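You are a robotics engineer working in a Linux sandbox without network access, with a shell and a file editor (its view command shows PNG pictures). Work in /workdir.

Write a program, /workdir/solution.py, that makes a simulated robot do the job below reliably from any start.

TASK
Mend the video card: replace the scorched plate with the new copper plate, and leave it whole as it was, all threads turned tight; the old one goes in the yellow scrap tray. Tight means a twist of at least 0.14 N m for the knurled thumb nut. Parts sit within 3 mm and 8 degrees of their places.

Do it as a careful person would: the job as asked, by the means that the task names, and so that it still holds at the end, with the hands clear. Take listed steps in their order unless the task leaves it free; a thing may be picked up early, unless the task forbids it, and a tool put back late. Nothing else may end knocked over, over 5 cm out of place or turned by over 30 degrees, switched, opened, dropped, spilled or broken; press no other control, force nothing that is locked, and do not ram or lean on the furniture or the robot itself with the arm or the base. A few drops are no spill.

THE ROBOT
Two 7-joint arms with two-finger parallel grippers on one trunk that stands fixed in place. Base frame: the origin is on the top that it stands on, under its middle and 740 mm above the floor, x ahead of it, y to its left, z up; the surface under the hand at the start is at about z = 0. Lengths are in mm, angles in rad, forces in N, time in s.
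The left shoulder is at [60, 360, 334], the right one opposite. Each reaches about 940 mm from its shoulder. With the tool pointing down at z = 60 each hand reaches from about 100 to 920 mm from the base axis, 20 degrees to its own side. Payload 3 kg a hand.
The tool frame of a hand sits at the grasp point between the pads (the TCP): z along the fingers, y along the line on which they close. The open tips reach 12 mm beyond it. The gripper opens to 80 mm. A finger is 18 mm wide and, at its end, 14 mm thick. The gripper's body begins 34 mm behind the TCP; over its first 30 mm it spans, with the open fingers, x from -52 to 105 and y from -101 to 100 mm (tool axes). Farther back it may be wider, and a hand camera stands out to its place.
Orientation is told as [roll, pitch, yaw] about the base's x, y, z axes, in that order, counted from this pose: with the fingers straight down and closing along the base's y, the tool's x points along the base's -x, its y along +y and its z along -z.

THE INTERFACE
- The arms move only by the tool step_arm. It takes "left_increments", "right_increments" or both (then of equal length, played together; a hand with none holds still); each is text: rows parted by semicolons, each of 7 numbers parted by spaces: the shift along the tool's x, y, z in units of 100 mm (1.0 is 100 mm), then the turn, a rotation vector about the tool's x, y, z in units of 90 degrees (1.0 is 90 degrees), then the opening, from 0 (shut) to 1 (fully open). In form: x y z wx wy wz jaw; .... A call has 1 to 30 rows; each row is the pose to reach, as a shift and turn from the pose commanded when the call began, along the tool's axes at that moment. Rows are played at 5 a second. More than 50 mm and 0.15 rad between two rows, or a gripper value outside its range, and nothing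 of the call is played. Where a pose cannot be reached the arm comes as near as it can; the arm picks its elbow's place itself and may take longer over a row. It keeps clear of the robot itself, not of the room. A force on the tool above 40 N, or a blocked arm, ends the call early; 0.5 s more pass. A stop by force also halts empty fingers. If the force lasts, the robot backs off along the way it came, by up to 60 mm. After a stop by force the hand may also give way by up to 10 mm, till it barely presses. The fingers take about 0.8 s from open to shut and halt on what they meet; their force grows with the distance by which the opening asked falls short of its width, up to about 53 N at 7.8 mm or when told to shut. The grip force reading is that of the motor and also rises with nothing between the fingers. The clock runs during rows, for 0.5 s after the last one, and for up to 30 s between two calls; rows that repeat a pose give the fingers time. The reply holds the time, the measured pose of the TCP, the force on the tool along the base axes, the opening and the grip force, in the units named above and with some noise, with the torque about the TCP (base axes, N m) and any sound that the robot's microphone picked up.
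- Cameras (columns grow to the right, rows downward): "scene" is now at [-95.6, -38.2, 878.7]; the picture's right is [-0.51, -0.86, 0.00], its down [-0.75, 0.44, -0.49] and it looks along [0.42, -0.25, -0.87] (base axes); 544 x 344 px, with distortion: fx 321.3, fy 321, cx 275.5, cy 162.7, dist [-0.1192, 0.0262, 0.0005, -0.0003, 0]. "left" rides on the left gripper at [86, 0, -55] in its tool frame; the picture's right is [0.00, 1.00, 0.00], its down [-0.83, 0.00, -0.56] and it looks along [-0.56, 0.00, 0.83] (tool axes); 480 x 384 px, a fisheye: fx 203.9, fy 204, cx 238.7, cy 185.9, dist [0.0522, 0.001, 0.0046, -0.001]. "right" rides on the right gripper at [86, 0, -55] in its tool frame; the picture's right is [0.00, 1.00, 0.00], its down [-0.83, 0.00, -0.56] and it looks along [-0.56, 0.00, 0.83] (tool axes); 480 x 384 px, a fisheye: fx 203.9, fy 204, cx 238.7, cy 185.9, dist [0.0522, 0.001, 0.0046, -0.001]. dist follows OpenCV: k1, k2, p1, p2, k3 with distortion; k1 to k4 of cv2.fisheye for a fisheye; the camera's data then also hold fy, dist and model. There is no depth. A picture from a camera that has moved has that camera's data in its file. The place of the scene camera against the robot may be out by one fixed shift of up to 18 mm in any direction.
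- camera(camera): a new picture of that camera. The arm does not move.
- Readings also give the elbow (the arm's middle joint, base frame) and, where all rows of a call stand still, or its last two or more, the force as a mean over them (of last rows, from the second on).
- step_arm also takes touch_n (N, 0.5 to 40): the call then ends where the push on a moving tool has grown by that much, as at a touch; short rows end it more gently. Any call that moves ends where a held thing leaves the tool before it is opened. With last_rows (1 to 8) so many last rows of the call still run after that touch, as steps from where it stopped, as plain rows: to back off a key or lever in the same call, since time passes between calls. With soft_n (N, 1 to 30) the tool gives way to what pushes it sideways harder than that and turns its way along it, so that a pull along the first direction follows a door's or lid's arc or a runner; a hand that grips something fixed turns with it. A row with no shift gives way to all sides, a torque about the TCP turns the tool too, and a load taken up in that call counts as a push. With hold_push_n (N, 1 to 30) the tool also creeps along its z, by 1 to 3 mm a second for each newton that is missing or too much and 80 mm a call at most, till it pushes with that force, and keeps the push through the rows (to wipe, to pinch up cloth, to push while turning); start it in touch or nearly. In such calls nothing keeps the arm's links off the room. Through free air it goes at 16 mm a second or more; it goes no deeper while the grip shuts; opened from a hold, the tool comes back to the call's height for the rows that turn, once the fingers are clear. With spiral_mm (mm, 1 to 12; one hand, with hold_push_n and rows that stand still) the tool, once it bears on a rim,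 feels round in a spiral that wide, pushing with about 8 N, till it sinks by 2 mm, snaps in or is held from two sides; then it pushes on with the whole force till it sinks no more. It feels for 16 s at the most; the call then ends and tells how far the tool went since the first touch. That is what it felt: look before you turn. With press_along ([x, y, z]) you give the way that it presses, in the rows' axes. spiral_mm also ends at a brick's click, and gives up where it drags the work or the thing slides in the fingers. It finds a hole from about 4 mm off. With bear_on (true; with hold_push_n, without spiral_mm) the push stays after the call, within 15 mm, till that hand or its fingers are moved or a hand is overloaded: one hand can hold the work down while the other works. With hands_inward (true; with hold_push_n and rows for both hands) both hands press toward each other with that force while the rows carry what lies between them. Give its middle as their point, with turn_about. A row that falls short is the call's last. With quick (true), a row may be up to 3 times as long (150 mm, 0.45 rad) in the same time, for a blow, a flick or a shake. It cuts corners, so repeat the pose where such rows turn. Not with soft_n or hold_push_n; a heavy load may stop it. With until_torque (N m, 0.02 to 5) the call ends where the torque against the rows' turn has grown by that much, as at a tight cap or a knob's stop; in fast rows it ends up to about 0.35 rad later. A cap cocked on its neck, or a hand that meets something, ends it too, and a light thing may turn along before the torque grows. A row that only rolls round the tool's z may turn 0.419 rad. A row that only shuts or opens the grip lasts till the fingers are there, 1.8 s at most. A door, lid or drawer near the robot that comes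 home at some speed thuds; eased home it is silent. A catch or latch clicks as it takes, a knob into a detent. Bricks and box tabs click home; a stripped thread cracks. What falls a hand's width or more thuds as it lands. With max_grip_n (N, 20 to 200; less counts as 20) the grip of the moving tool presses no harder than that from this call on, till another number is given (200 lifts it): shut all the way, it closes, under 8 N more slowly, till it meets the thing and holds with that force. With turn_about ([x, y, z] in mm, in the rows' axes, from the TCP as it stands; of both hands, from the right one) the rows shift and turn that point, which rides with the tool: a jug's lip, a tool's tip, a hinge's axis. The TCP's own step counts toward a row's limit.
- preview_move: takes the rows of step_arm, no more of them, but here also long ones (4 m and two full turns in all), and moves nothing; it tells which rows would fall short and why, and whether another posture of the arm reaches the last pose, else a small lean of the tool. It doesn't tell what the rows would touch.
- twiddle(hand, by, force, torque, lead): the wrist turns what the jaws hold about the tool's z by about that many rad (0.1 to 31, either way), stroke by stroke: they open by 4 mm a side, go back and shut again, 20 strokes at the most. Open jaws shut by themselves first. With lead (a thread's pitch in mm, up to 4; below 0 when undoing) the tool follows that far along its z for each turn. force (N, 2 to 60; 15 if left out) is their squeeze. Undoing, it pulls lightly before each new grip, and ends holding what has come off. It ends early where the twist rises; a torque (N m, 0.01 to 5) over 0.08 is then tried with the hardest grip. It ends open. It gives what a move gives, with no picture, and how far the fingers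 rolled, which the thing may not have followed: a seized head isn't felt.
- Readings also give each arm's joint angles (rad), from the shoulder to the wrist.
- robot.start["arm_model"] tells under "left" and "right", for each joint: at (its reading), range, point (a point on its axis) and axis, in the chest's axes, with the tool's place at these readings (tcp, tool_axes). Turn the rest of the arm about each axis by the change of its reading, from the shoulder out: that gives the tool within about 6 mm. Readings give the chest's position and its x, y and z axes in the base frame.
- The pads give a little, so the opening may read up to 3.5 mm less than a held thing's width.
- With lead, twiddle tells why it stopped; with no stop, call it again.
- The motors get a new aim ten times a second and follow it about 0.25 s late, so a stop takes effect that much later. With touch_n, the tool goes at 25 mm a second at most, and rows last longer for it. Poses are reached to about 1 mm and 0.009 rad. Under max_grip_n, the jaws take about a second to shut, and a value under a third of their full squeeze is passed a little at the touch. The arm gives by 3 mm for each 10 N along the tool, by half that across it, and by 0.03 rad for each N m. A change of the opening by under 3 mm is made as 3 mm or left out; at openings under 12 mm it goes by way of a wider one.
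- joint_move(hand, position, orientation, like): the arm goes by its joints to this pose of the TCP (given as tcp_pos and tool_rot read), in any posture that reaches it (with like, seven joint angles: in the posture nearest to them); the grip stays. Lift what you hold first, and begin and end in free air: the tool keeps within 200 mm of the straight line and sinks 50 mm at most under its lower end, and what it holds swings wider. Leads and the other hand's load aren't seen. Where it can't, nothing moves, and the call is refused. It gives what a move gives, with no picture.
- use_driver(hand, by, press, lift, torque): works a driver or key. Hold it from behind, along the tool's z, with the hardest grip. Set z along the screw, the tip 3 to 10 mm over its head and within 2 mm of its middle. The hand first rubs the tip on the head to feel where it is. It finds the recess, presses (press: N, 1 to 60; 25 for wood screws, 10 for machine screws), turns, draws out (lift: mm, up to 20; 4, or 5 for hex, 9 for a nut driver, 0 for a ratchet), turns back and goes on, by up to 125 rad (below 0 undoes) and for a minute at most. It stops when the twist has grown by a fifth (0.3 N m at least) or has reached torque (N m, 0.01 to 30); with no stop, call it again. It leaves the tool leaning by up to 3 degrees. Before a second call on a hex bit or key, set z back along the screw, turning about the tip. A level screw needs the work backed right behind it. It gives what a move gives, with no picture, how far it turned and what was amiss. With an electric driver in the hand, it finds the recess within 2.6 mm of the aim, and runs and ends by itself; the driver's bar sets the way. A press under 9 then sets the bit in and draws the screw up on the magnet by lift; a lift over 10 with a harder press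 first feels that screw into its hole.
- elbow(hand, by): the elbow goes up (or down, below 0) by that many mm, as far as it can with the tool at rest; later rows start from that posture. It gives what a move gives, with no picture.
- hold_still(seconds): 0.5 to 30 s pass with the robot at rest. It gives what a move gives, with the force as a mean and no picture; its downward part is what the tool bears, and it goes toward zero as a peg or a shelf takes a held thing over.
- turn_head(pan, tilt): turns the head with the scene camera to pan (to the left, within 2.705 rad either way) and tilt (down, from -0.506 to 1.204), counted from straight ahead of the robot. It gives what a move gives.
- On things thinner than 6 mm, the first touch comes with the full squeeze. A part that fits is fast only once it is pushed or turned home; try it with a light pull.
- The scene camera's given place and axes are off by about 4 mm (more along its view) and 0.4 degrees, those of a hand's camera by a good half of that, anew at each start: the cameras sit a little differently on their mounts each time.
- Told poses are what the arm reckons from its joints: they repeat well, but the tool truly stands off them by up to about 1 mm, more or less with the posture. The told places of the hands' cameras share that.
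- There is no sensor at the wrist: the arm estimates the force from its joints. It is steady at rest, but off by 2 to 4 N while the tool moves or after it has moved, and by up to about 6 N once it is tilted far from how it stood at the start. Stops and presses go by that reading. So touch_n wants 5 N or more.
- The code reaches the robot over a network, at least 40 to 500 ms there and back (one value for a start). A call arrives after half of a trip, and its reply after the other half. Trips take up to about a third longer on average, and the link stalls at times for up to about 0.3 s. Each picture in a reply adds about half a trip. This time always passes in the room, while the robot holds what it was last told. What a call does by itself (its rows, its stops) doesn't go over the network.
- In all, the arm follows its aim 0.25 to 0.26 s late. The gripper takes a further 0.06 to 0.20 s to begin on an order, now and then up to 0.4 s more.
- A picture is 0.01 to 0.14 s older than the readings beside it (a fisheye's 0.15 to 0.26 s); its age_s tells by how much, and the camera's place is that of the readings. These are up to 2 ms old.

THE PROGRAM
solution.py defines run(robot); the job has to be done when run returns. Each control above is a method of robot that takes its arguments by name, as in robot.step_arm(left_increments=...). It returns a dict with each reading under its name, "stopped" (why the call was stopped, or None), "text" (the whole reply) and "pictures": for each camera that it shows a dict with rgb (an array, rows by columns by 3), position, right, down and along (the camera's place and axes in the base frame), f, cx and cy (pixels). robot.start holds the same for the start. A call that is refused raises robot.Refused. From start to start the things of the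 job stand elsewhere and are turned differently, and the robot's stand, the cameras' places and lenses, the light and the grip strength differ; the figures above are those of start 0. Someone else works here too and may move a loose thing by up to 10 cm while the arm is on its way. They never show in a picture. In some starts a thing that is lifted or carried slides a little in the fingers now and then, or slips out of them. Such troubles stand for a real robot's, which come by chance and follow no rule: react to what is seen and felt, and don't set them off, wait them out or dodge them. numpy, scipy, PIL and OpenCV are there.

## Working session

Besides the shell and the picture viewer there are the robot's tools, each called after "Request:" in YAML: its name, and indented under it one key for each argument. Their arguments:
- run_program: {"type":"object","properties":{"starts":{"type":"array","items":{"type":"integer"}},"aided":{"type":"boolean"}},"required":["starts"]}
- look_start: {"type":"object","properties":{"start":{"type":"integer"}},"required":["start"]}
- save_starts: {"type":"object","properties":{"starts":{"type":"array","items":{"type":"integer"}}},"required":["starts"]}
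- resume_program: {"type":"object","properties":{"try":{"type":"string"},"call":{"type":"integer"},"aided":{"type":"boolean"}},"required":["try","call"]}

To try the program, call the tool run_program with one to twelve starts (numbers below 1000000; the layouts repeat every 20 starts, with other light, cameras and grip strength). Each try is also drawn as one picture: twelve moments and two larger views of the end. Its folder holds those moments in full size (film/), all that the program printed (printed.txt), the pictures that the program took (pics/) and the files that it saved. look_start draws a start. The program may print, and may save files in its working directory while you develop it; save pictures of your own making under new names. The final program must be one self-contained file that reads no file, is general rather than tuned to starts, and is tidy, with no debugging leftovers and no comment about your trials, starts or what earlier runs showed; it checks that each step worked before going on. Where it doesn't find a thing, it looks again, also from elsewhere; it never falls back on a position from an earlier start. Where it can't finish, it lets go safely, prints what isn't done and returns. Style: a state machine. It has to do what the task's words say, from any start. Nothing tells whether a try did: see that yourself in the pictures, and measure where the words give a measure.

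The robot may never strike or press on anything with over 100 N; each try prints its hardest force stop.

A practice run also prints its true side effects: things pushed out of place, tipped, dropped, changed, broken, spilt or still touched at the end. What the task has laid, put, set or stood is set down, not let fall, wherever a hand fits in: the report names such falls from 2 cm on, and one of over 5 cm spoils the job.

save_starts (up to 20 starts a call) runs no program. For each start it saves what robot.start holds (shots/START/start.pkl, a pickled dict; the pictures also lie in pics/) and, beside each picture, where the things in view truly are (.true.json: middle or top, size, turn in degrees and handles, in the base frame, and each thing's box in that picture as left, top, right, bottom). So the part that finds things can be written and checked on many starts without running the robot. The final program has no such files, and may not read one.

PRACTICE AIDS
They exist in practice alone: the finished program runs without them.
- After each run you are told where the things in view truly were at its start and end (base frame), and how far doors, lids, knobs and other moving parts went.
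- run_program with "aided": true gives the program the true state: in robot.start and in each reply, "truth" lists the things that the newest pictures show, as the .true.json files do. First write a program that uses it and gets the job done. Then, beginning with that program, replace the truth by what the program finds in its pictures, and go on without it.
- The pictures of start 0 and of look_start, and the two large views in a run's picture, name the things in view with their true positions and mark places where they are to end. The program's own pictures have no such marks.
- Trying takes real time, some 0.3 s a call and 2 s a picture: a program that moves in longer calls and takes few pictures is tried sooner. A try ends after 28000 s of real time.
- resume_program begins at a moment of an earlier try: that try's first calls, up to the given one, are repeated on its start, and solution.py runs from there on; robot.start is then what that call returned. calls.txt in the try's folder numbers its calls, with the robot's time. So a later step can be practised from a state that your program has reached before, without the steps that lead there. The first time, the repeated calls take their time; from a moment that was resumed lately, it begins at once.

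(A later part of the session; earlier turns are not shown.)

```bash
cd /workdir; grep -n "^==\|PRINT\|plans\|preview\|REFUSED" runs/029_start58/trace.txt | sed -n '14,60p' | cut -c1-230; echo; grep -B8 "slipped" runs/029_start59/trace.txt | cut -c1-330; echo; grep -h "stopped in.*limit" runs/029_start{45,40,41,56}/trace.txt | cut -c1-300
```

```text
208:  plans 29 2.0s [ 1.33  0.12 -0.86  2.76 -2.85 -0.31 -1.51] slack 9.0
216:== PARK_COOLER shroud right t521
217:  plans 0 0.0s
218:  plans 2 3.6s [ 1.79  0.38 -1.4   2.7  -2.73 -0.49  1.59] slack 1.3
232:  plans 0 1.3s
234:  plans 6 0.5s [ 2.31 -0.03 -1.33  2.74  0.26  0.53  0.75] slack 40.8
253:== PARK_COOLER heat sink right t603
254:  plans 0 0.0s
255:  plans 0 0.0s
256:PRINT Trouble at "take the shroud and the heat sink off": the arm found no way.
257:== RECOVER heat sink right t603
259:  plans 15 0.1s [ 1.01 -0.26 -0.7   2.86  2.79 -0.5  -1.93] slack 6.1
264:   #224 joint_move REFUSED [ 1.01 -0.26 -0.7   2.86  2.79 -0.5  -1.93] [ 244.28 -329.63  150.  ] it found no way there; nothing moved
266:   #226 joint_move REFUSED [ 1.01 -0.26 -0.7   2.86  2.79 -0.5  -1.93] [ 244.28 -329.63  150.  ] it found no way there; nothing moved
268:   #228 joint_move REFUSED [ 1.01 -0.26 -0.7   2.86  2.79 -0.5  -1.93] [ 244.28 -329.63  150.  ] it found no way there; nothing moved
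274:   #235 joint_move REFUSED [ 0.98 -0.25 -0.68  2.86  2.81 -0.5   1.4 ] [ 243.91 -330.12  149.74] it found no way there; nothing moved
276:   #237 joint_move REFUSED [ 0.98 -0.25 -0.68  2.86  2.81 -0.5   1.4 ] [ 243.91 -330.12  149.74] it found no way there; nothing moved
278:   #239 joint_move REFUSED [ 0.98 -0.25 -0.68  2.86  2.81 -0.5   1.4 ] [ 243.91 -330.12  149.74] it found no way there; nothing moved
282:   #243 joint_move REFUSED [ 0.98 -0.25 -0.68  2.86  2.81 -0.5  -2.65] [ 243.91 -330.12  149.74] it found no way there; nothing moved
284:   #245 joint_move REFUSED [ 0.98 -0.25 -0.68  2.86  2.81 -0.5  -2.65] [ 243.91 -330.12  149.74] it found no way there; nothing moved
286:   #247 joint_move REFUSED [ 0.98 -0.25 -0.68  2.86  2.81 -0.5  -2.65] [ 243.91 -330.12  149.74] it found no way there; nothing moved
307:  plans 0 0.2s
309:== PARK_COOLER heat sink right t660
310:  plans 0 0.8s
311:  plans 0 0.1s
312:PRINT Trouble at "take the shroud and the heat sink off": the arm found no way.
313:== RECOVER heat sink right t660
315:  plans 18 0.1s [-0.58 -0.24  0.8   2.83 -2.79 -0.51 -2.89] slack 5.5
347:  plans 0 0.2s
349:== PARK_COOLER heat sink right t727
350:  plans 0 0.0s
351:  plans 0 0.0s
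352:PRINT Trouble at "take the shroud and the heat sink off": the arm found no way.
353:== RECOVER heat sink right t727
355:  plans 12 0.1s [-0.81 -0.3   0.8   2.88 -2.7  -0.52 -3.21] slack 1.0
391:  plans 0 0.2s
393:== PARK_COOLER heat sink right t786
394:  plans 0 0.0s
395:  plans 0 0.0s
396:PRINT Trouble at "take the shroud and the heat sink off": the arm found no way.
397:== RECOVER heat sink right t786
399:  plans 10 0.1s [-0.81 -0.3   0.8   2.87 -2.7  -0.52 -3.21] slack 1.0
435:  plans 0 0.2s
437:== PARK_COOLER heat sink right t856
438:  plans 0 0.0s
439:  plans 0 0.0s
440:PRINT Trouble at "take the shroud and the heat sink off": the arm found no way.

   #70 picture 10 nut [195.0, 56.0, 64.0] y-90.0 t0; nut [195.0, -116.0, 88.0] y0.0 t0
  fit NUT 1 [ 193.61 -115.79  100.38    0.13   -0.03  134.99] q0.89 moved [ 1.    0.56  0.47 -0.03 -0.    0.  ]
  slide 0.50 [ -0.     0.    -8.   100.   149.66   0.  ]
== PARK_NUT first nut right t167
  plans 8 0.9s [ 0.3   0.35  1.02  2.45  2.5  -0.43  0.27] slack 9.0
  plans 7 1.4s [ 0.79 -0.08  0.42  2.86  0.09  0.35 -0.45] slack 11.7
  plans 11 0.4s [ 0.06  0.43  1.23  2.66  2.21 -0.51 -2.2 ] slack 9.0
   #72 t174 r rows13  [270.6, -167.1, 68.5] [0.004, -0.003, 1.344] F [-0.3, 0.5, 0.2] Mz 0.17 w 0.0 [-0.1   0.45  1.05  2.65  2.12 -0.46 -2.61]  stopped in row 8 (right hand): the held thing left the tool; the commanded pose is now the measured one
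PRINT Trouble at "take the thumb nuts off": the first nut slipped out of the fingers.

   #211 t422 l rows14 {'touch_n': 5.0} [195.1, 58.2, 38.3] [0.0, 0.206, -1.567] F [-1.5, 0.6, -1.0] Mz -0.04 w 57.6 [-0.07  0.5   1.02  2.7  -1.04  0.64  0.36]  stops so far: 1, the hardest at 54 N | stopped in row 14 (left hand): the force on the tool passed its limit at 54 N (the readings are from
   #352 t729 l rows2 {'touch_n': 5.0} [196.2, -16.5, 73.2] [0.002, -0.002, -0.522] F [-0.1, -0.7, 0.3] Mz 0.12 w 20.0 [ 0.1   0.36  0.96  2.65 -0.85  0.4   1.31]  stops so far: 2, the hardest at 54 N | stopped in row 2 (left hand): the force on the tool passed its limit at 47 N (the readings are fro
   #392 t831 l rows12 {'max_grip_n': 32.0} [194.9, -15.6, 69.1] [0.0, 0.0, -1.043] F [0.0, 0.5, -0.9] Mz 0.03 w 19.0 [ 0.06  0.41  0.98  2.64 -0.93  0.42  0.85]  stops so far: 3, the hardest at 54 N | stopped in row 1 (left hand): the force on the tool passed its limit at 40 N (the readings are from
   #500 t1119 r rows14 {'max_grip_n': 32.0} [244.1, -366.8, 70.6] [0.004, -0.203, -2.356] F [-0.5, -0.8, 3.3] Mz 0.17 w 19.0 [-0.62  0.33  0.98  2.85  2.22 -0.46  0.48]  stops so far: 1, the hardest at 40 N | stopped in row 1 (right hand): the force on the tool passed its limit at 40 N (the readings
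   #118 t332 r rows12 {'max_grip_n': 200} [244.9, -195.2, 68.1] [0.0, 0.0, -1.834] F [-0.3, 1.8, -0.8] Mz 0.02 w 19.0 [-0.04  0.32  1.    2.75  2.24 -0.34  0.51]  stops so far: 1, the hardest at 40 N | stopped in row 1 (right hand): the force on the tool passed its limit at 40 N (the readings are fr
   #119 t303 r rows11 {'touch_n': 6} [415.1, -17.1, 17.1] [0.002, 0.196, 2.88] F [1.0, -0.1, 1.0] Mz 0.02 w 18.6 [ 0.63  0.51  0.07  2.36 -0.87  0.26 -1.34]  stops so far: 1, the hardest at 40 N | stopped in row 7 (right hand): the force on the tool passed its limit at 40 N (the readings are from af
```

View /workdir/runs/029_start59/film.png

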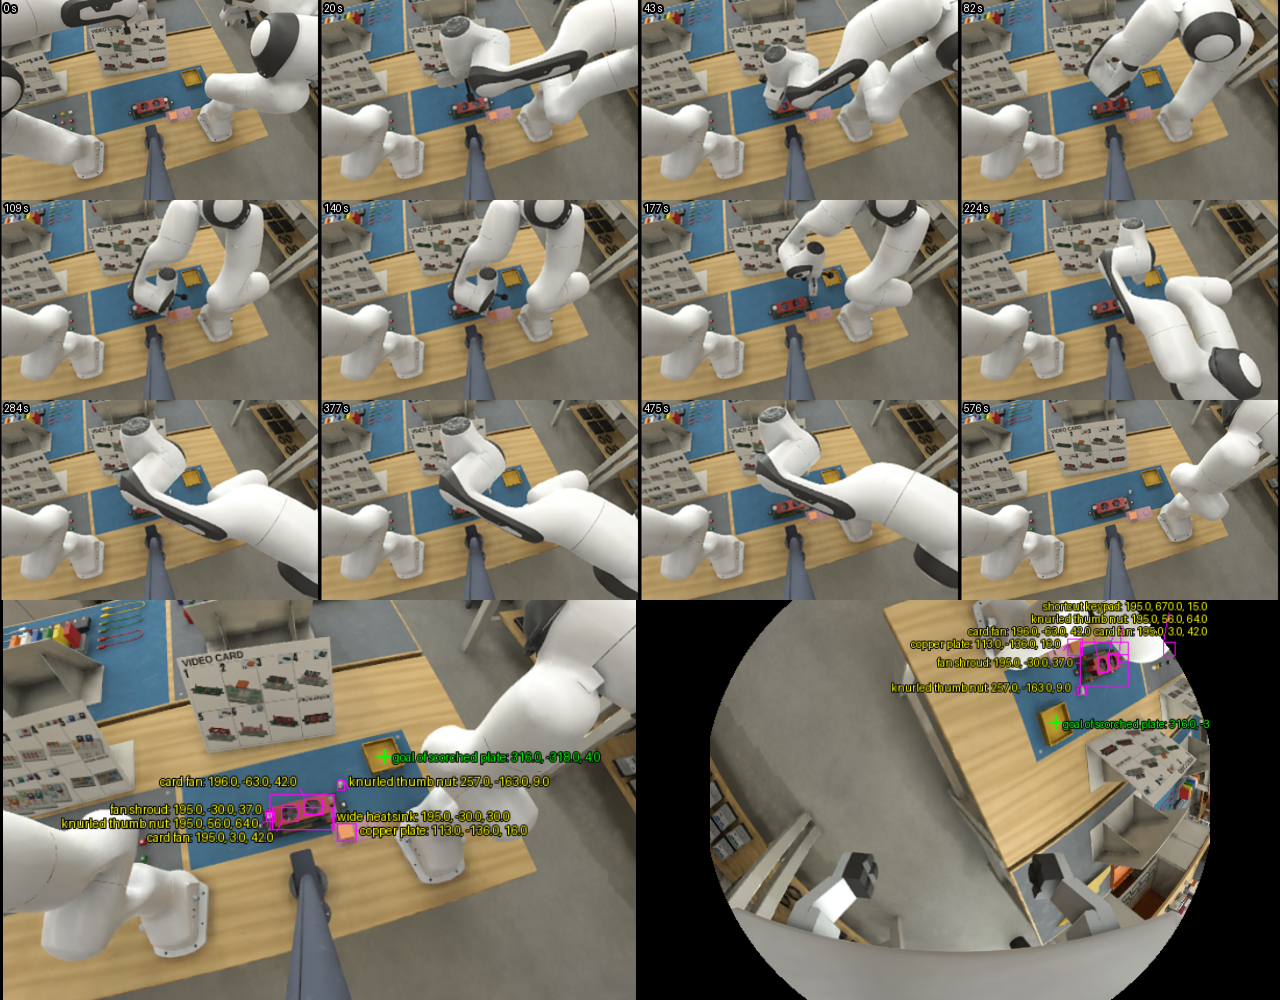

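```bash
cd /workdir; wc -l src/*; cat src/10_geometry* src/20_kinematics*
```

```text
  108 src/10_geometry.py
  154 src/20_kinematics.py
  253 src/30_planner.py
  178 src/40_arm.py
  256 src/50_vision.py
  210 src/55_things.py
  304 src/60_handling.py
  461 src/70_job.py
 1924 total
"""Mends a video card: swaps the scorched plate under its cooler for the new copper plate.

Lengths are in mm, angles in rad, forces in N. A pose is a 4 x 4 matrix in the base frame.
"""
import contextlib
import copy
import dataclasses
import enum
import itertools
import math

import cv2
import numpy as np
from scipy.sparse.csgraph import dijkstra
from scipy.spatial.transform import Rotation

# ----------------------------------------------------------------------------- geometry

FINGERS_DOWN = np.diag([-1.0, 1.0, -1.0, 1.0])
inv = np.linalg.inv
norm = np.linalg.norm


def wrap(angle, period=2 * math.pi):
    return (angle + period / 2) % period - period / 2


def pose(position=(0, 0, 0), turn=(0, 0, 0)):
    matrix = np.eye(4)
    matrix[:3, :3] = Rotation.from_rotvec(np.asarray(turn, float)).as_matrix()
    matrix[:3, 3] = position
    return matrix


def level(x, y, z=0.0, yaw=0.0):
    return pose((x, y, z), (0, 0, yaw))


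def shifted(matrix, x=0.0, y=0.0, z=0.0):
    return level(x, y, z) @ matrix


def at_height(matrix, z):
    return shifted(matrix, z=z - matrix[2, 3])


def yaw_of(matrix):
    return math.atan2(matrix[1, 0], matrix[0, 0])


def tilt_of(matrix):
    return math.acos(min(1.0, abs(matrix[2, 2])))


def turn_of(matrix):
    return Rotation.from_matrix(matrix[:3, :3]).as_rotvec()


def carry(matrix, points):
    """Points given in the frame of a pose, in the frame that the pose is given in."""
    return np.asarray(points, float) @ matrix[:3, :3].T + matrix[:3, 3]


def carry_each(matrices, points):
    return np.array([carry(matrix, points) for matrix in matrices])


def gap(a, b):
    """Distance and angle between two poses."""
    between = inv(a) @ b
    return norm(between[:3, 3]), norm(turn_of(between))


def blend(a, b, share):
    between = inv(a) @ b
    return a @ pose(between[:3, 3] * share, turn_of(between) * share)


def densify(path, step, turn_step):
    """The poses after the first along a path, no more than a step apart."""
    poses = []
    for a, b in zip(path, path[1:]):
        distance, angle = gap(a, b)
        count = max(1, math.ceil(distance / step - 1e-6), math.ceil(angle / turn_step - 1e-6))
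        poses += [blend(a, b, i / count) for i in range(1, count + 1)]
    return poses


def grid(xs, ys, z=0.0):
    return np.stack(np.broadcast_arrays(*np.meshgrid(xs, ys), z), -1)


class Box:
    """A solid block, given by the pose of the middle of its top and its size."""

    def __init__(self, top, size):
        self.half = np.array(size, float) / 2
        self.to_box = inv(top @ level(0, 0, -self.half[2]))
        self.top = top[2, 3] + np.abs(top[2, :2]) @ self.half[:2]

    def distance(self, points):
        beyond = np.abs(carry(self.to_box, points)) - self.half
        return norm(np.maximum(beyond, 0), axis=-1) + np.minimum(beyond.max(-1), 0)

    def ground_distance(self, points):
        return norm(np.maximum(np.abs(carry(self.to_box, points)[..., :2]) - self.half[:2], 0), axis=-1)


# ----------------------------------------------------------------------------- the robot's shape

SIDE = {'right': 1.0, 'left': -1.0}
JOINT_OFFSETS = [(0, 0, 0), (0, 0, -1), (0, 316, 1), (82.5, 0, 1), (-82.5, 384, -1), (0, 0, 1), (88, 0, 1)]
JOINT_SIGNS = np.array([1, 1, 1, -1, 1, -1, 1])
TOOL_LENGTH = 207.0
JOINT_LOW = np.array([-2.862, -1.728, -2.862, 0.105, -2.862, -0.576, -3.648])
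JOINT_HIGH = np.array([2.862, 1.728, 2.862, 3.037, 2.862, 3.124, 2.077])

# Balls (x, y, z, radius) that cover each link in its own frame; the last frame is the tool's.
LINK_BALLS = [
    [(0, -80, 0, 58), (0, -30, 0, 60), (0, -10, -60, 58), (0, 0, -120, 58), (0, 0, -170, 58)],
    [(0, 0, 30, 60), (0, 0, 80, 58), (0, -60, 15, 58), (0, -120, 0, 58), (0, -170, 0, 58)],
    [(0, 0, -60, 55), (0, 0, -100, 58), (40, 25, -35, 55), (82, 60, 0, 55), (82, 20, 0, 55)],
    [(0, 0, 20, 55), (0, 0, 60, 55), (-40, 35, 25, 55), (-82, 95, 0, 58), (-82, 60, 0, 55)],
    [(0, 0, -220, 58), (0, 45, -180, 48), (0, 75, -135, 35), (0, 85, -95, 35), (0, 90, -55, 38),
     (0, 55, 0, 50), (0, 80, 0, 50)],
    [(0, 0, 0, 50), (0, 0, -15, 48), (45, 15, 0, 50), (88, 35, 0, 48), (88, -10, 0, 48)],
    [],
    [(0, 0, -130, 46), (-7, 0, -82, 48), (87, 0, -63, 22), (70, 0, -90, 18), (45, 0, -115, 22)]
    + [(0, y, -48, 14) for y in (-88, 88)] + [(0, y, z, 31) for y in (-72, -36, 0, 36, 72) for z in (-82, -65)],
]
BALL_LINK = np.array([link for link, balls in enumerate(LINK_BALLS) for _ in balls])
BALL_CENTRE = np.array([ball[:3] for balls in LINK_BALLS for ball in balls], float)
BALL_RADIUS = np.array([ball[3] for balls in LINK_BALLS for ball in balls], float)


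def other(hand):
    return 'left' if hand == 'right' else 'right'


def shoulder(hand):
    return np.array([60.0, -360.0 * SIDE[hand], 334.0])


def about_z(angle):
    cos, sin = np.cos(angle), np.sin(angle)
    matrix = np.zeros(np.shape(angle) + (3, 3))
    matrix[..., 0, 0], matrix[..., 0, 1], matrix[..., 1, 0], matrix[..., 1, 1] = cos, -sin, sin, cos
    matrix[..., 2, 2] = 1
    return matrix


def about_x(quarters):
    return np.array([[1.0, 0, 0], [0, 1 - abs(quarters), -quarters], [0, quarters, 1 - abs(quarters)]])


def mirrored(hand, matrix):
    """The left arm is the right one's mirror image: turns a pose of the one into that of the other."""
    mirror = np.diag([1.0, SIDE[hand], 1.0, 1.0])
    return mirror @ matrix @ mirror


def link_frames(joints):
    """Origins and axes of the right arm's seven links and its tool, for any array of postures."""
    angles = np.asarray(joints, float) * JOINT_SIGNS + [0, 0, 0, 0, 0, math.pi, math.pi]
    origin = np.broadcast_to(shoulder('right'), angles.shape[:-1] + (3,))
    rotation = np.eye(3)
    origins, rotations = [], []
    for index, (across, along, quarters) in enumerate(JOINT_OFFSETS):
        origin = origin + rotation @ np.array([across, -along * quarters, 0.0])
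        rotation = rotation @ about_x(quarters) @ about_z(angles[..., index])
        origins.append(origin)
        rotations.append(rotation)
    origins.append(origin + rotation[..., 2] * TOOL_LENGTH)
    return np.stack(origins, -2), np.stack(rotations + [rotation], -3)


def tool_pose(hand, joints):
    origins, rotations = link_frames(joints)
    matrix = level(*origins[-1])
    matrix[:3, :3] = rotations[-1]
    return mirrored(hand, matrix)


def arm_shape(hand, joints, load=np.zeros((1, 3))):
    """The centres of an arm's balls, and the places of points in its tool's frame."""
    origins, rotations = link_frames(joints)
    side = (1, SIDE[hand], 1)
    balls = origins[..., BALL_LINK, :] + (rotations[..., BALL_LINK, :, :] * BALL_CENTRE[:, None, :]).sum(-1)
    points = origins[..., -1:, :] + (load * side) @ np.swapaxes(rotations[..., -1, :, :], -1, -2)
    return balls * side, points * side


def postures_at(hand, tool, wrist_step=0.04):
    """The arm's postures that give a tool pose, swept over the last joint's range."""
    tool = mirrored(hand, tool)
    q7 = np.arange(JOINT_LOW[6], JOINT_HIGH[6], wrist_step)
    wrist = tool[:3, :3] @ about_z(-q7 - math.pi) @ about_x(-1)
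    wrist_point = tool[:3, 3] - tool[:3, 2] * TOOL_LENGTH - 88 * wrist[..., 0]
    back = np.einsum('nij,ni->nj', wrist, shoulder('right') - wrist_point)
    upper, fore = math.hypot(316, 82.5), math.hypot(384, 82.5)
    cosine = (upper ** 2 + fore ** 2 - (back * back).sum(-1)) / (2 * upper * fore)
    q4 = math.pi + math.atan2(82.5, 316) + math.atan2(82.5, 384) - np.arccos(np.clip(cosine, -1, 1))
    across = 82.5 - 82.5 * np.cos(q4) + 316 * np.sin(q4)
    along = -384 - 316 * np.cos(q4) - 82.5 * np.sin(q4)
    sine = back[:, 2] / across
    exists = (np.abs(cosine) < 1) & (np.abs(sine) < 1)
    first = np.arcsin(np.clip(sine, -1, 1))
    found = []
    for q5 in (first, wrap(math.pi - first)):
        q6 = np.arctan2(along, across * np.cos(q5)) - np.arctan2(back[:, 1], back[:, 0])
        rest = wrist @ about_z(-q6) @ about_x(-1) @ about_z(-q5) @ about_x(1) @ about_z(q4) @ about_x(-1)
        q2 = np.arccos(np.clip(rest[:, 2, 2], -1, 1))
        for sign in (1, -1):
            q1 = np.arctan2(sign * rest[:, 1, 2], sign * rest[:, 0, 2])
            q3 = np.arctan2(sign * rest[:, 2, 1], -sign * rest[:, 2, 0])
            bend = wrap(math.pi - q6 - 1.27) + 1.27
            found.append(np.stack([q1, sign * q2, q3, q4, q5, bend, q7], -1)[exists])
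    found = np.concatenate(found)
    return found[((found > JOINT_LOW) & (found < JOINT_HIGH)).all(-1)]


def jacobian_of(origins, rotations):
    """What each joint does to the tool, in m and rad."""
    axes = rotations[..., :7, :, 2] * JOINT_SIGNS[:, None]
    return np.concatenate([np.cross(axes, origins[..., -1:, :] - origins[..., :7, :]) / 1000, axes], -1)


def least_motion(jacobian, error):
    square = np.swapaxes(jacobian, 1, 2) @ jacobian + 1e-5 * np.eye(6)
    return (jacobian @ np.linalg.solve(square, error[..., None]))[..., 0]


def follow(hand, postures, tools):
    """How postures go on along close tool poses with the least joint motion; nan where they can't."""
    joints = np.array(postures, float)
    course = np.full((len(joints), len(tools), 7), np.nan)
    alive = np.arange(len(joints))
    for index, tool in enumerate(mirrored(hand, np.array(tools))):
        moving = alive
        for _ in range(12):
            now = joints[moving]
            origins, rotations = link_frames(now)
            twist = tool[:3, :3] @ np.swapaxes(rotations[:, -1], 1, 2)
            turn = (twist[:, [2, 0, 1], [1, 2, 0]] - twist[:, [1, 2, 0], [2, 0, 1]]) / 2
            error = np.concatenate([(tool[:3, 3] - origins[:, -1]) / 1000, turn], -1)
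            jacobian = jacobian_of(origins, rotations)
            step = least_motion(jacobian, error)
            stuck = ((now <= JOINT_LOW) & (step < 0)) | ((now >= JOINT_HIGH) & (step > 0))
            if stuck.any():
                step = least_motion(jacobian * ~stuck[..., None], error)
            size = np.abs(step).max(-1)
            joints[moving] = np.clip(now + step / np.maximum(size / 0.2, 1)[:, None], JOINT_LOW, JOINT_HIGH)
            moving = moving[(size > 0.05) | (norm(error, axis=-1) > 0.02)]
            if not len(moving):
                break
        alive = np.setdiff1d(alive, moving)
        if not len(alive):
            break
        course[alive, index] = joints[alive]
    return course
```

```bash
cd /workdir; cat src/30_planner*
```

```text
# ----------------------------------------------------------------------------- keeping clear

COLUMNS = np.array([(66.0, -354.0), (66.0, 354.0)])
COLUMN_KEEP_OUT = 98.5
MAST_BAR = Box(level(-16, 0, 104), (178, 54, 18))
BASE_FEET = [Box(level(-30, y, 80), (130, 150, 80)) for y in (-360, 360)]
NEAR_BALLS, FAR_BALLS, MOVING_BALLS, HAND_BALLS = BALL_LINK <= 2, BALL_LINK >= 4, BALL_LINK >= 2, BALL_LINK == 7
SELF_PAIRS = (BALL_LINK[NEAR_BALLS, None] < 2) | (BALL_LINK[FAR_BALLS] > 4)
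SELF_GAPS = BALL_RADIUS[NEAR_BALLS, None] + BALL_RADIUS[FAR_BALLS] + np.choose(BALL_LINK[FAR_BALLS] - 4, (24, 11, 0, 19))
UNSEEN_HEIGHT = 285.0
WORK_RADIUS = 550.0
TRAVEL_HEIGHT = 115.0
AMPLE_SLACK = 16.0
WRIST_ROOM = 206.0
COLUMN_ROOM = 235.0
JOINT_WEIGHTS = np.array([1, 1, 1, 1, 0.7, 0.7, 0.25])


def distances(a, b):
    square = (a * a).sum(-1)[..., :, None] + (b * b).sum(-1)[..., None, :] - 2 * a @ np.swapaxes(b, -1, -2)
    return np.sqrt(np.maximum(square, 0))


def mast_distance(points):
    x, y, z = np.moveaxis(points, -1, 0)
    radius = np.hypot(x, y)
    foot = np.hypot(np.maximum(radius - 50, 0), np.maximum(z - 48, 0))
    neck = np.hypot(np.maximum(radius - 40, 0), np.maximum(z - 120, 0))
    pole = np.hypot(x + 0.22 * np.maximum(z - 100, 0), y) - 28
    return np.minimum(np.minimum(foot, neck), np.minimum(pole, MAST_BAR.distance(points)))


def raised(hand, tool, rise):
    """A tool's pose lifted. Near the arm's own column it moves out once it is clear, and leans to give the wrist room."""
    away = (tool[:3, 3] - shoulder(hand)) * (1, 1, 0)
    top = shifted(tool, *away[:2] / norm(away) * np.clip(min(rise - 35, COLUMN_ROOM - norm(away)), 0, None), rise)
    out = (carry(top, (0, 0, -TOOL_LENGTH)) - shoulder(hand)) * (1, 1, 0)
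    lean = min(min(rise, top[2, 3] - 70) / 100, (WRIST_ROOM - norm(out)) / TOOL_LENGTH)
    return pose(top[:3, 3], max(lean, 0.0) * np.cross((0, 0, 1), out) / norm(out)) @ level(*-top[:3, 3]) @ top


def way_up(hand, tool):
    """Poses from a tool's up to the height of travel."""
    rise = max(TRAVEL_HEIGHT - tool[2, 3], 35)
    return [raised(hand, tool, rise * share) for share in (0, 0.3, 0.62, 1)]


def unsteadiness(hand, postures, tools):
    """The cost of coming near a singular posture low over the table: there the force readings run wild."""
    low = [tool[2, 3] < TRAVEL_HEIGHT - 20 for tool in tools]
    if not any(low):
        return 0.0
    jacobians = jacobian_of(*link_frames(follow(hand, postures, tools)[:, low]))
    return 500 * np.maximum(0.055 - np.linalg.svd(jacobians, compute_uv=False)[..., -1].min(-1), 0)


@dataclasses.dataclass
class Load:
    """What a hand carries: its points in the tool's frame, the tool's pose while it is level, and how far it may lean."""

    points: np.ndarray
    upright: np.ndarray
    lean: float


NO_LOAD = Load(np.zeros((0, 3)), FINGERS_DOWN, 0.75)


class Room:
    """What the arms keep clear of: the robot itself, the table and the things seen on it.

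    Away from the place of work, and everywhere until that has been seen, they stay high.
    """

    def __init__(self):
        self.work = None
        self.tall = []
        self.low = {}
        self.joints = {}
        self.load = NO_LOAD
        self.passed = {hand: np.zeros((0, 7)) for hand in SIDE}

    @contextlib.contextmanager
    def carrying(self, kind, grip):
        self.load = Load(carry(inv(grip), kind.body), pose(turn=turn_of(grip)), kind.lean)
        try:
            yield
        finally:
            self.load = NO_LOAD

    def tall_slack(self, balls, radius):
        """By how many mm balls are clear of the robot's fixed parts and the tall things, beyond the margins."""
        parts = [mast_distance(balls) - 7]
        parts += [np.maximum(norm(balls[..., :2] - column, axis=-1) - COLUMN_KEEP_OUT, balls[..., 2] - 190)
                  for column in COLUMNS]
        parts += [foot.distance(balls) - 20 for foot in BASE_FEET]
        parts += [solid.distance(balls) - 8 for solid in self.tall]
        return (np.minimum.reduce(parts) - radius).min(-1)

    def fixed_slack(self, balls, radius):
        """The same for all that doesn't move."""
        underside = balls[..., 2] - radius
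        seen = -1000.0 if self.work is None else WORK_RADIUS - norm(balls[..., :2] - self.work, axis=-1) - radius
        parts = [np.maximum(underside - UNSEEN_HEIGHT, seen), 4 * (underside - 12)]
        parts += [5 * (solid.distance(balls) - radius) for solid in self.low.values()]
        return np.minimum(np.minimum.reduce(parts).min(-1), self.tall_slack(balls, radius))

    def hand_slack(self, tools):
        return self.fixed_slack(carry_each(tools, BALL_CENTRE[HAND_BALLS]), BALL_RADIUS[HAND_BALLS])

    def slack(self, hand, joints, travelling=False):
        """By how many mm postures are clear of everything, beyond the margins."""
        joints = np.asarray(joints, float)
        load = self.load
        balls, held = arm_shape(hand, np.nan_to_num(joints), np.vstack([load.upright[2, :3], (0, 0, 0), load.points]))
        moving, radius = balls[..., MOVING_BALLS, :], BALL_RADIUS[MOVING_BALLS]
        own = distances(balls[..., NEAR_BALLS, :], balls[..., FAR_BALLS, :]) - SELF_GAPS
        partner = arm_shape(other(hand), self.joints[other(hand)])[0]
        ends = np.sort(200 * np.minimum(joints - JOINT_LOW, JOINT_HIGH - joints) - 8, -1)
        parts = [
            ends[..., 0] if travelling else np.maximum(ends[..., 0], np.minimum(ends[..., 1] - 10, 9)),
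            100 * (joints[..., 3] - 0.5),
            own[..., SELF_PAIRS].min(-1),
            ((distances(moving, partner) - BALL_RADIUS).min(-1) - radius - 25).min(-1),
            self.fixed_slack(moving, radius),
        ]
        if travelling:
            up, tcp = held[..., 0, 2] - held[..., 1, 2], held[..., 1, :]
            parts += [self.fixed_slack(held[..., 1:, :], np.r_[20.0, np.zeros(len(load.points))])]
            parts += [3 * (tcp[..., 2] - TRAVEL_HEIGHT + 12), 200 * (load.lean - np.arccos(np.clip(up, -1, 1)))]
            parts += [solid.distance(tcp) - 55 for solid in self.tall]
        return np.where(np.isnan(joints).any(-1), -1000.0, np.minimum.reduce(parts))

    def slack_along(self, hand, postures, tools):
        return self.slack(hand, follow(hand, postures, tools)).min(-1)

    def starts_for(self, hand, tools, most=24):
        """Postures at the first of close tool poses that can follow the rest, with their least slack."""
        postures = postures_at(hand, tools[0])
        postures = postures[np.abs(postures[:, 2]) < 2.3]
        slack = self.slack(hand, postures, travelling=True)
        postures, slack = postures[slack > 0], slack[slack > 0]
        keep = np.unique(np.linspace(0, len(postures) - 1, min(most, len(postures))).astype(int))
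        postures, slack = postures[keep], slack[keep]
        if len(postures) and len(tools) > 1:
            slack = np.minimum(slack, self.slack_along(hand, postures, tools[1:]))
        return postures[slack > 0], slack[slack > 0]

    def plans(self, hand, options, wanted, from_here=False):
        """The best of the (cost, path, detail) options, which come cheapest first, as (posture, path, detail)."""
        joints, found, effort = self.joints[hand], [], 0
        least = -4.0 if from_here else 0.0
        for cost, path, detail in options:
            better = sum(merit > AMPLE_SLACK - cost - 3 for _, merit, *_ in found)
            if better >= wanted or effort > (25 if better else 60 if found else 120):
                break
            tools = densify(path, 30, 0.3)
            if self.hand_slack(tools or path).min() <= least:
                continue
            effort += 1
            if from_here:
                postures, slack = joints[None], self.slack_along(hand, [joints], tools)
            else:
                postures, slack = self.starts_for(hand, path[:1] + tools)
            if len(slack) and slack.max() > least:
                merit = np.minimum(slack, AMPLE_SLACK) + 0.02 * np.minimum(slack, 60) - cost
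                merit -= unsteadiness(hand, postures, tools)
                score = merit - 1.5 * np.abs(postures - joints) @ JOINT_WEIGHTS
                found.append((score.max(), merit.max(), postures[score.argmax()], path, detail))
        return [item[2:] for item in sorted(found, key=lambda item: -item[0])]

    def can_stand(self, hand, tool):
        return self.hand_slack([tool])[0] > 0 and (self.slack(hand, postures_at(hand, tool, 0.08)) > 0).any()

    def can_reach(self, hand, path):
        """Whether the arm can follow a path that begins at the height of travel."""
        return self.hand_slack(path).min() > 0 and len(self.starts_for(hand, path[:1] + densify(path, 30, 0.3))[0]) > 0

    def free_between(self, hand, a, b):
        span = np.abs(b - a).max()
        share = np.linspace(0, 1, 3 + int(span / 0.04))
        slack = self.slack(hand, a + share[:, None] * (b - a), travelling=True)
        near_ends = np.minimum(min(slack[0] - 2, 0) + 40 * span * share,
                               min(slack[-1] - 2, 0) + 40 * span * (1 - share))
        return (slack >= np.minimum(near_ends, 15)).all()

    def waypoints(self, hand, start, goal, seed):
        """Free postures round two ends and between them, the more and the farther out the higher the seed."""
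        chance = np.random.default_rng(seed)
        ends = [tool_pose(hand, start), tool_pose(hand, goal)]
        ways = [(0, 0, 1)] + [(math.cos(yaw), math.sin(yaw), 0.3) for yaw in np.arange(8) * math.pi / 4 + seed]
        groups = [(3, follow(hand, [end], [shifted(tool, *30 * i * np.array(way)) for i in range(1, 9)])[0, 1::2])
                  for end, tool in zip((start, goal), ends) for way in ways]
        for end in (start, goal):
            groups += [(12, end + chance.normal(0, spread, (150, 7))) for spread in (0.1, 0.25)]
        between, load = [], self.load
        for share in chance.random(80 + 80 * seed):
            position = ends[0][:3, 3] + share * (ends[1] - ends[0])[:3, 3] + chance.normal(0, 140 + 40 * seed, 3)
            position[2] = max(position[2] if load is NO_LOAD or seed else 0, TRAVEL_HEIGHT + 50 * chance.random())
            lean = chance.normal(0, (load.lean / 3, load.lean / 3, 0))
            between.append(postures_at(hand, pose(position, lean) @ level(0, 0, 0, 7 * chance.random()) @ load.upright, 0.1))
        between = chance.permutation(np.concatenate(between))[:1200 + 1200 * seed]
        if tilt_of(load.upright) < load.lean / 4:
            between[:, 6] = start[6] + chance.uniform(-0.2, 1.2, len(between)) * (goal - start)[6]
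            between[:, 6] += chance.normal(0, 0.4 + 0.3 * seed, len(between))
        groups.append((220 + 120 * seed, between))
        return np.concatenate([group[self.slack(hand, group, travelling=True) > 16][:count] for count, group in groups])

    def route(self, hand, start, goal, seed=0):
        """Postures that lead from one to another by straight joint moves, or None."""
        if seed == 0 and self.free_between(hand, start, goal):
            return [goal]
        passed = self.passed[hand][-60:]
        passed = passed[self.slack(hand, passed, travelling=True) > 16]
        nodes = np.vstack([start, goal, passed, self.waypoints(hand, start, goal, seed)])
        length = norm((nodes[:, None] - nodes) * JOINT_WEIGHTS, axis=-1)
        cost = length + 0.3 * length ** 2 + 0.3
        cost[0, 1] = 0
        free = set()
        for _ in range(600):
            before = dijkstra(cost, indices=0, return_predecessors=True)[1]
            if before[1] < 0:
                return None
            chain = [1]
            while chain[0] != 0:
                chain.insert(0, before[chain[0]])
            edges = [edge for edge in zip(chain, chain[1:]) if edge not in free]
            for i, j in edges:
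                if self.free_between(hand, nodes[i], nodes[j]):
                    free.add((i, j))
                else:
                    cost[i, j] = cost[j, i] = 0
            if free.issuperset(edges):
                self.passed[hand] = np.unique(np.vstack([passed, nodes[chain]]), axis=0)
                return list(nodes[chain[1:]])
        return None

    def height_under(self, points, margin):
        """The top of the highest low thing near each point."""
        tops = [np.where(solid.ground_distance(points) < margin, solid.top, 0.0) for solid in self.low.values()]
        return np.maximum.reduce(tops + [np.zeros(points.shape[:-1])])

    def skim(self, path, underside):
        """A path's poses, each set as low as lets points of the tool's frame pass over the things on the table."""
        tools = path[:1] + densify(path, 20, 0.2)
        points = carry_each(tools, underside)
        lifts = (np.maximum(self.height_under(points, 30) + 11, 38) - points[..., 2]).max(-1)
        heights = np.array([tool[2, 3] for tool in tools]) + lifts
        steps = np.arange(len(tools))
        heights = (heights - 15 * np.abs(steps[:, None] - steps)).max(-1)
        return [at_height(tool, z) for tool, z in zip(tools, heights)]
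```

```bash
cd /workdir; cat src/40_arm*
```

```text
# ----------------------------------------------------------------------------- moving an arm

REST = np.array([-1.2, -0.15, 0.0, 1.9, 0.0, 1.8, -0.8])
ROLL_STEP = 0.4
TURN_STEP = 0.14
HOP = 0.4
FULL_GRIP = 200


class Trouble(Exception):
    """A step did not work out; the job looks again and tries anew."""


class NoWay(Trouble):
    """The arm can't get to where it is needed."""


class Bumped(Trouble):
    """The arm has met something on a way that seemed free."""


def rows_text(start, rows):
    """(pose, opening) rows as the robot takes them, with turns that count on past a half turn."""
    lines, before = [], np.zeros(3)
    for tool, jaw in rows:
        step = inv(start) @ tool
        turn = turn_of(step)
        axis = turn / max(norm(turn), 1e-9)
        before = min((turn, turn - 2 * math.pi * axis), key=lambda choice: norm(choice - before))
        lines.append(' '.join('%.5f' % value for value in (*step[:3, 3] / 100, *before / (math.pi / 2), jaw)))
    return '; '.join(lines)


def rolled(tool, angle, rise=0.0):
    """Close poses that turn the tool clockwise about the upright through its grasp point while it rises."""
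    axis, step = (np.array([0.0, 0.0, 1.0]), ROLL_STEP) if tilt_of(tool) < 0.05 else (-tool[2, :3], TURN_STEP)
    count = math.ceil(abs(angle) / step)
    return [shifted(tool @ pose(turn=axis * angle * i / count), z=rise * i / count) for i in range(1, count + 1)]


class Arm:
    """One arm: its readings, the pose it was last told, its camera and its moves."""

    def __init__(self, robot, hand, room):
        self.robot, self.hand, self.room = robot, hand, room
        self.take(robot.start)
        self.aim = self.tool.copy()
        self.jaw = min(1.0, self.width / 80)
        self.lens_shift, self.calibrated = np.zeros(6), False
        self.whites = [white_of(robot.start['pictures'][hand])]

    def take(self, reply):
        def reading(name):
            return np.array(reply[f'{self.hand}_{name}'], float)

        self.stopped = reply['stopped']
        self.tool = pose(reading('tcp_pos'), Rotation.from_euler('xyz', reading('tool_rot')).as_rotvec()) @ FINGERS_DOWN
        self.force = reading('mean force' if f'{self.hand}_mean force' in reply else 'force')
        self.twist = reading('moment')[2]
        self.width = float(reading('grip_width'))
        self.joints = self.room.joints[self.hand] = reading('joint angles')

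    def look(self):
        picture = self.robot.camera(camera=self.hand)['pictures'][self.hand]
        if self.tool[2, 3] > UNSEEN_HEIGHT:
            self.whites.append(white_of(picture))
        return View(picture, self.lens_shift, self.tool, self.width, np.median(self.whites, 0))

    def play(self, rows, **options):
        """Plays (pose, opening) rows; tells whether the arm got to the last one."""
        for first in range(0, len(rows), 30):
            part = rows[first:first + 30]
            self.take(self.robot.step_arm(**{self.hand + '_increments': rows_text(self.aim, part)}, **options))
            self.aim, self.jaw = part[-1]
            distance, angle = gap(self.aim, self.tool)
            if self.stopped or distance > 6 or angle > 0.06:
                self.aim = self.tool.copy()
                return False
        return True

    def move(self, *path, speed=120.0, jaw=None, rest=0, **options):
        jaw = self.jaw if jaw is None else jaw
        tools = densify([self.aim, *path], speed / 5, TURN_STEP)
        return self.play([(tool, jaw) for tool in tools + tools[-1:] * rest], **options)

    def set_jaw(self, width, **options):
        return self.play([(self.aim, min(1.0, width / 80))] * 3, **options)

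    def settle(self, target, lever=10.0, close=0.35):
        """Corrects the aim till the tool stands at a pose that it is near, coming down on it each time."""
        for _ in range(5):
            miss = inv(self.tool) @ target
            ends = np.array([(-lever, 0, 0), (lever, 0, 0)])
            if norm((carry(miss, ends) - ends) * (1, 1, 0.6), axis=-1).max() < close:
                return
            aim = self.aim @ blend(np.eye(4), miss, 0.65)
            if not self.move(shifted(aim, z=4), aim, speed=40, rest=1):
                raise Trouble('the hand did not get to its place')

    def lower(self, depth, force=5.0, speed=15.0):
        """Goes straight down till it touches; tells whether it did."""
        self.move(shifted(self.aim, z=-depth), speed=speed, touch_n=force)
        return bool(self.stopped)

    def feel_round(self, radius, force=5.0):
        """Bears down and feels round in a spiral for the opening that the held thing fits."""
        down = self.aim[2, :3] * -1
        self.play([(self.aim, self.jaw)] * 3, hold_push_n=force, spiral_mm=radius, press_along=down.tolist())
        self.aim = self.tool.copy()

    def hover(self, tool, rise, **options):
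        """Goes up or down to a height over a pose."""
        now = self.aim[2, 3] - tool[2, 3]
        rises = np.linspace(now, rise, 2 + int(abs(rise - now) / 22))[1:]
        return self.move(*(raised(self.hand, tool, height) for height in rises), **options)

    def rise(self, height=TRAVEL_HEIGHT, **options):
        if self.aim[2, 3] < height - 1:
            self.hover(self.aim, height - self.aim[2, 3], **options)

    def can_follow(self, path):
        rows = densify([self.aim, *path], 400, 1.5)
        if len(rows) > 30:
            rows = rows[:3] + rows[3:-3:math.ceil((len(rows) - 6) / 24)] + rows[-3:]
        text = rows_text(self.aim, [(tool, self.jaw) for tool in rows])
        return 'would fall short' not in self.robot.preview_move(**{self.hand + '_increments': text})['text']

    def hop(self, joints):
        tool = tool_pose(self.hand, joints)
        angles = Rotation.from_matrix((tool @ FINGERS_DOWN)[:3, :3]).as_euler('xyz')
        try:
            self.take(self.robot.joint_move(hand=self.hand, position=tool[:3, 3].tolist(),
                                            orientation=angles.tolist(), like=joints.tolist()))
        except self.robot.Refused:
            return False
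        arrived = not self.stopped and gap(tool, self.tool)[0] < 6
        self.aim = tool if arrived else self.tool.copy()
        if self.stopped:
            raise Bumped('the arm met something on its way')
        return arrived and norm(np.subtract(*link_frames([joints, self.joints])[0]), axis=-1).max() < 35

    def travel(self, goal):
        """Goes to a posture through free air, in hops short enough to keep to the route; tells whether it got there."""
        for seed in range(3):
            route = self.room.route(self.hand, self.joints, goal, seed)
            if route is None:
                continue
            hops = []
            for a, b in zip([self.joints] + route, route):
                count = max(1, math.ceil(np.abs((b - a) * JOINT_WEIGHTS).max() / HOP))
                hops += [a + (b - a) * i / count for i in range(1, count + 1)]
            if all(self.hop(joints) for joints in hops):
                return True
        return False

    def stand_by(self):
        self.rise()
        return self.travel(REST)

    def get_ready(self, options, wanted=6):
        """Travels to the start of the best (cost, path, detail) option that it can follow; gives the detail."""
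        self.rise()
        plans = self.room.plans(self.hand, options, wanted)
        for _ in range(min(6, len(plans))):
            posture, path, detail = plans.pop(0)
            if self.travel(posture) and self.can_follow(path):
                return detail
            plans.sort(key=lambda plan: np.abs(plan[0] - posture).max() < 0.4)
        raise NoWay('the arm found no way')

    def way_on(self, options):
        """The detail of the best option that the arm can follow as it stands."""
        for _, path, detail in self.room.plans(self.hand, options, 3, from_here=True)[:8]:
            if self.can_follow(path):
                return detail
        raise NoWay('the arm found no way on')
```

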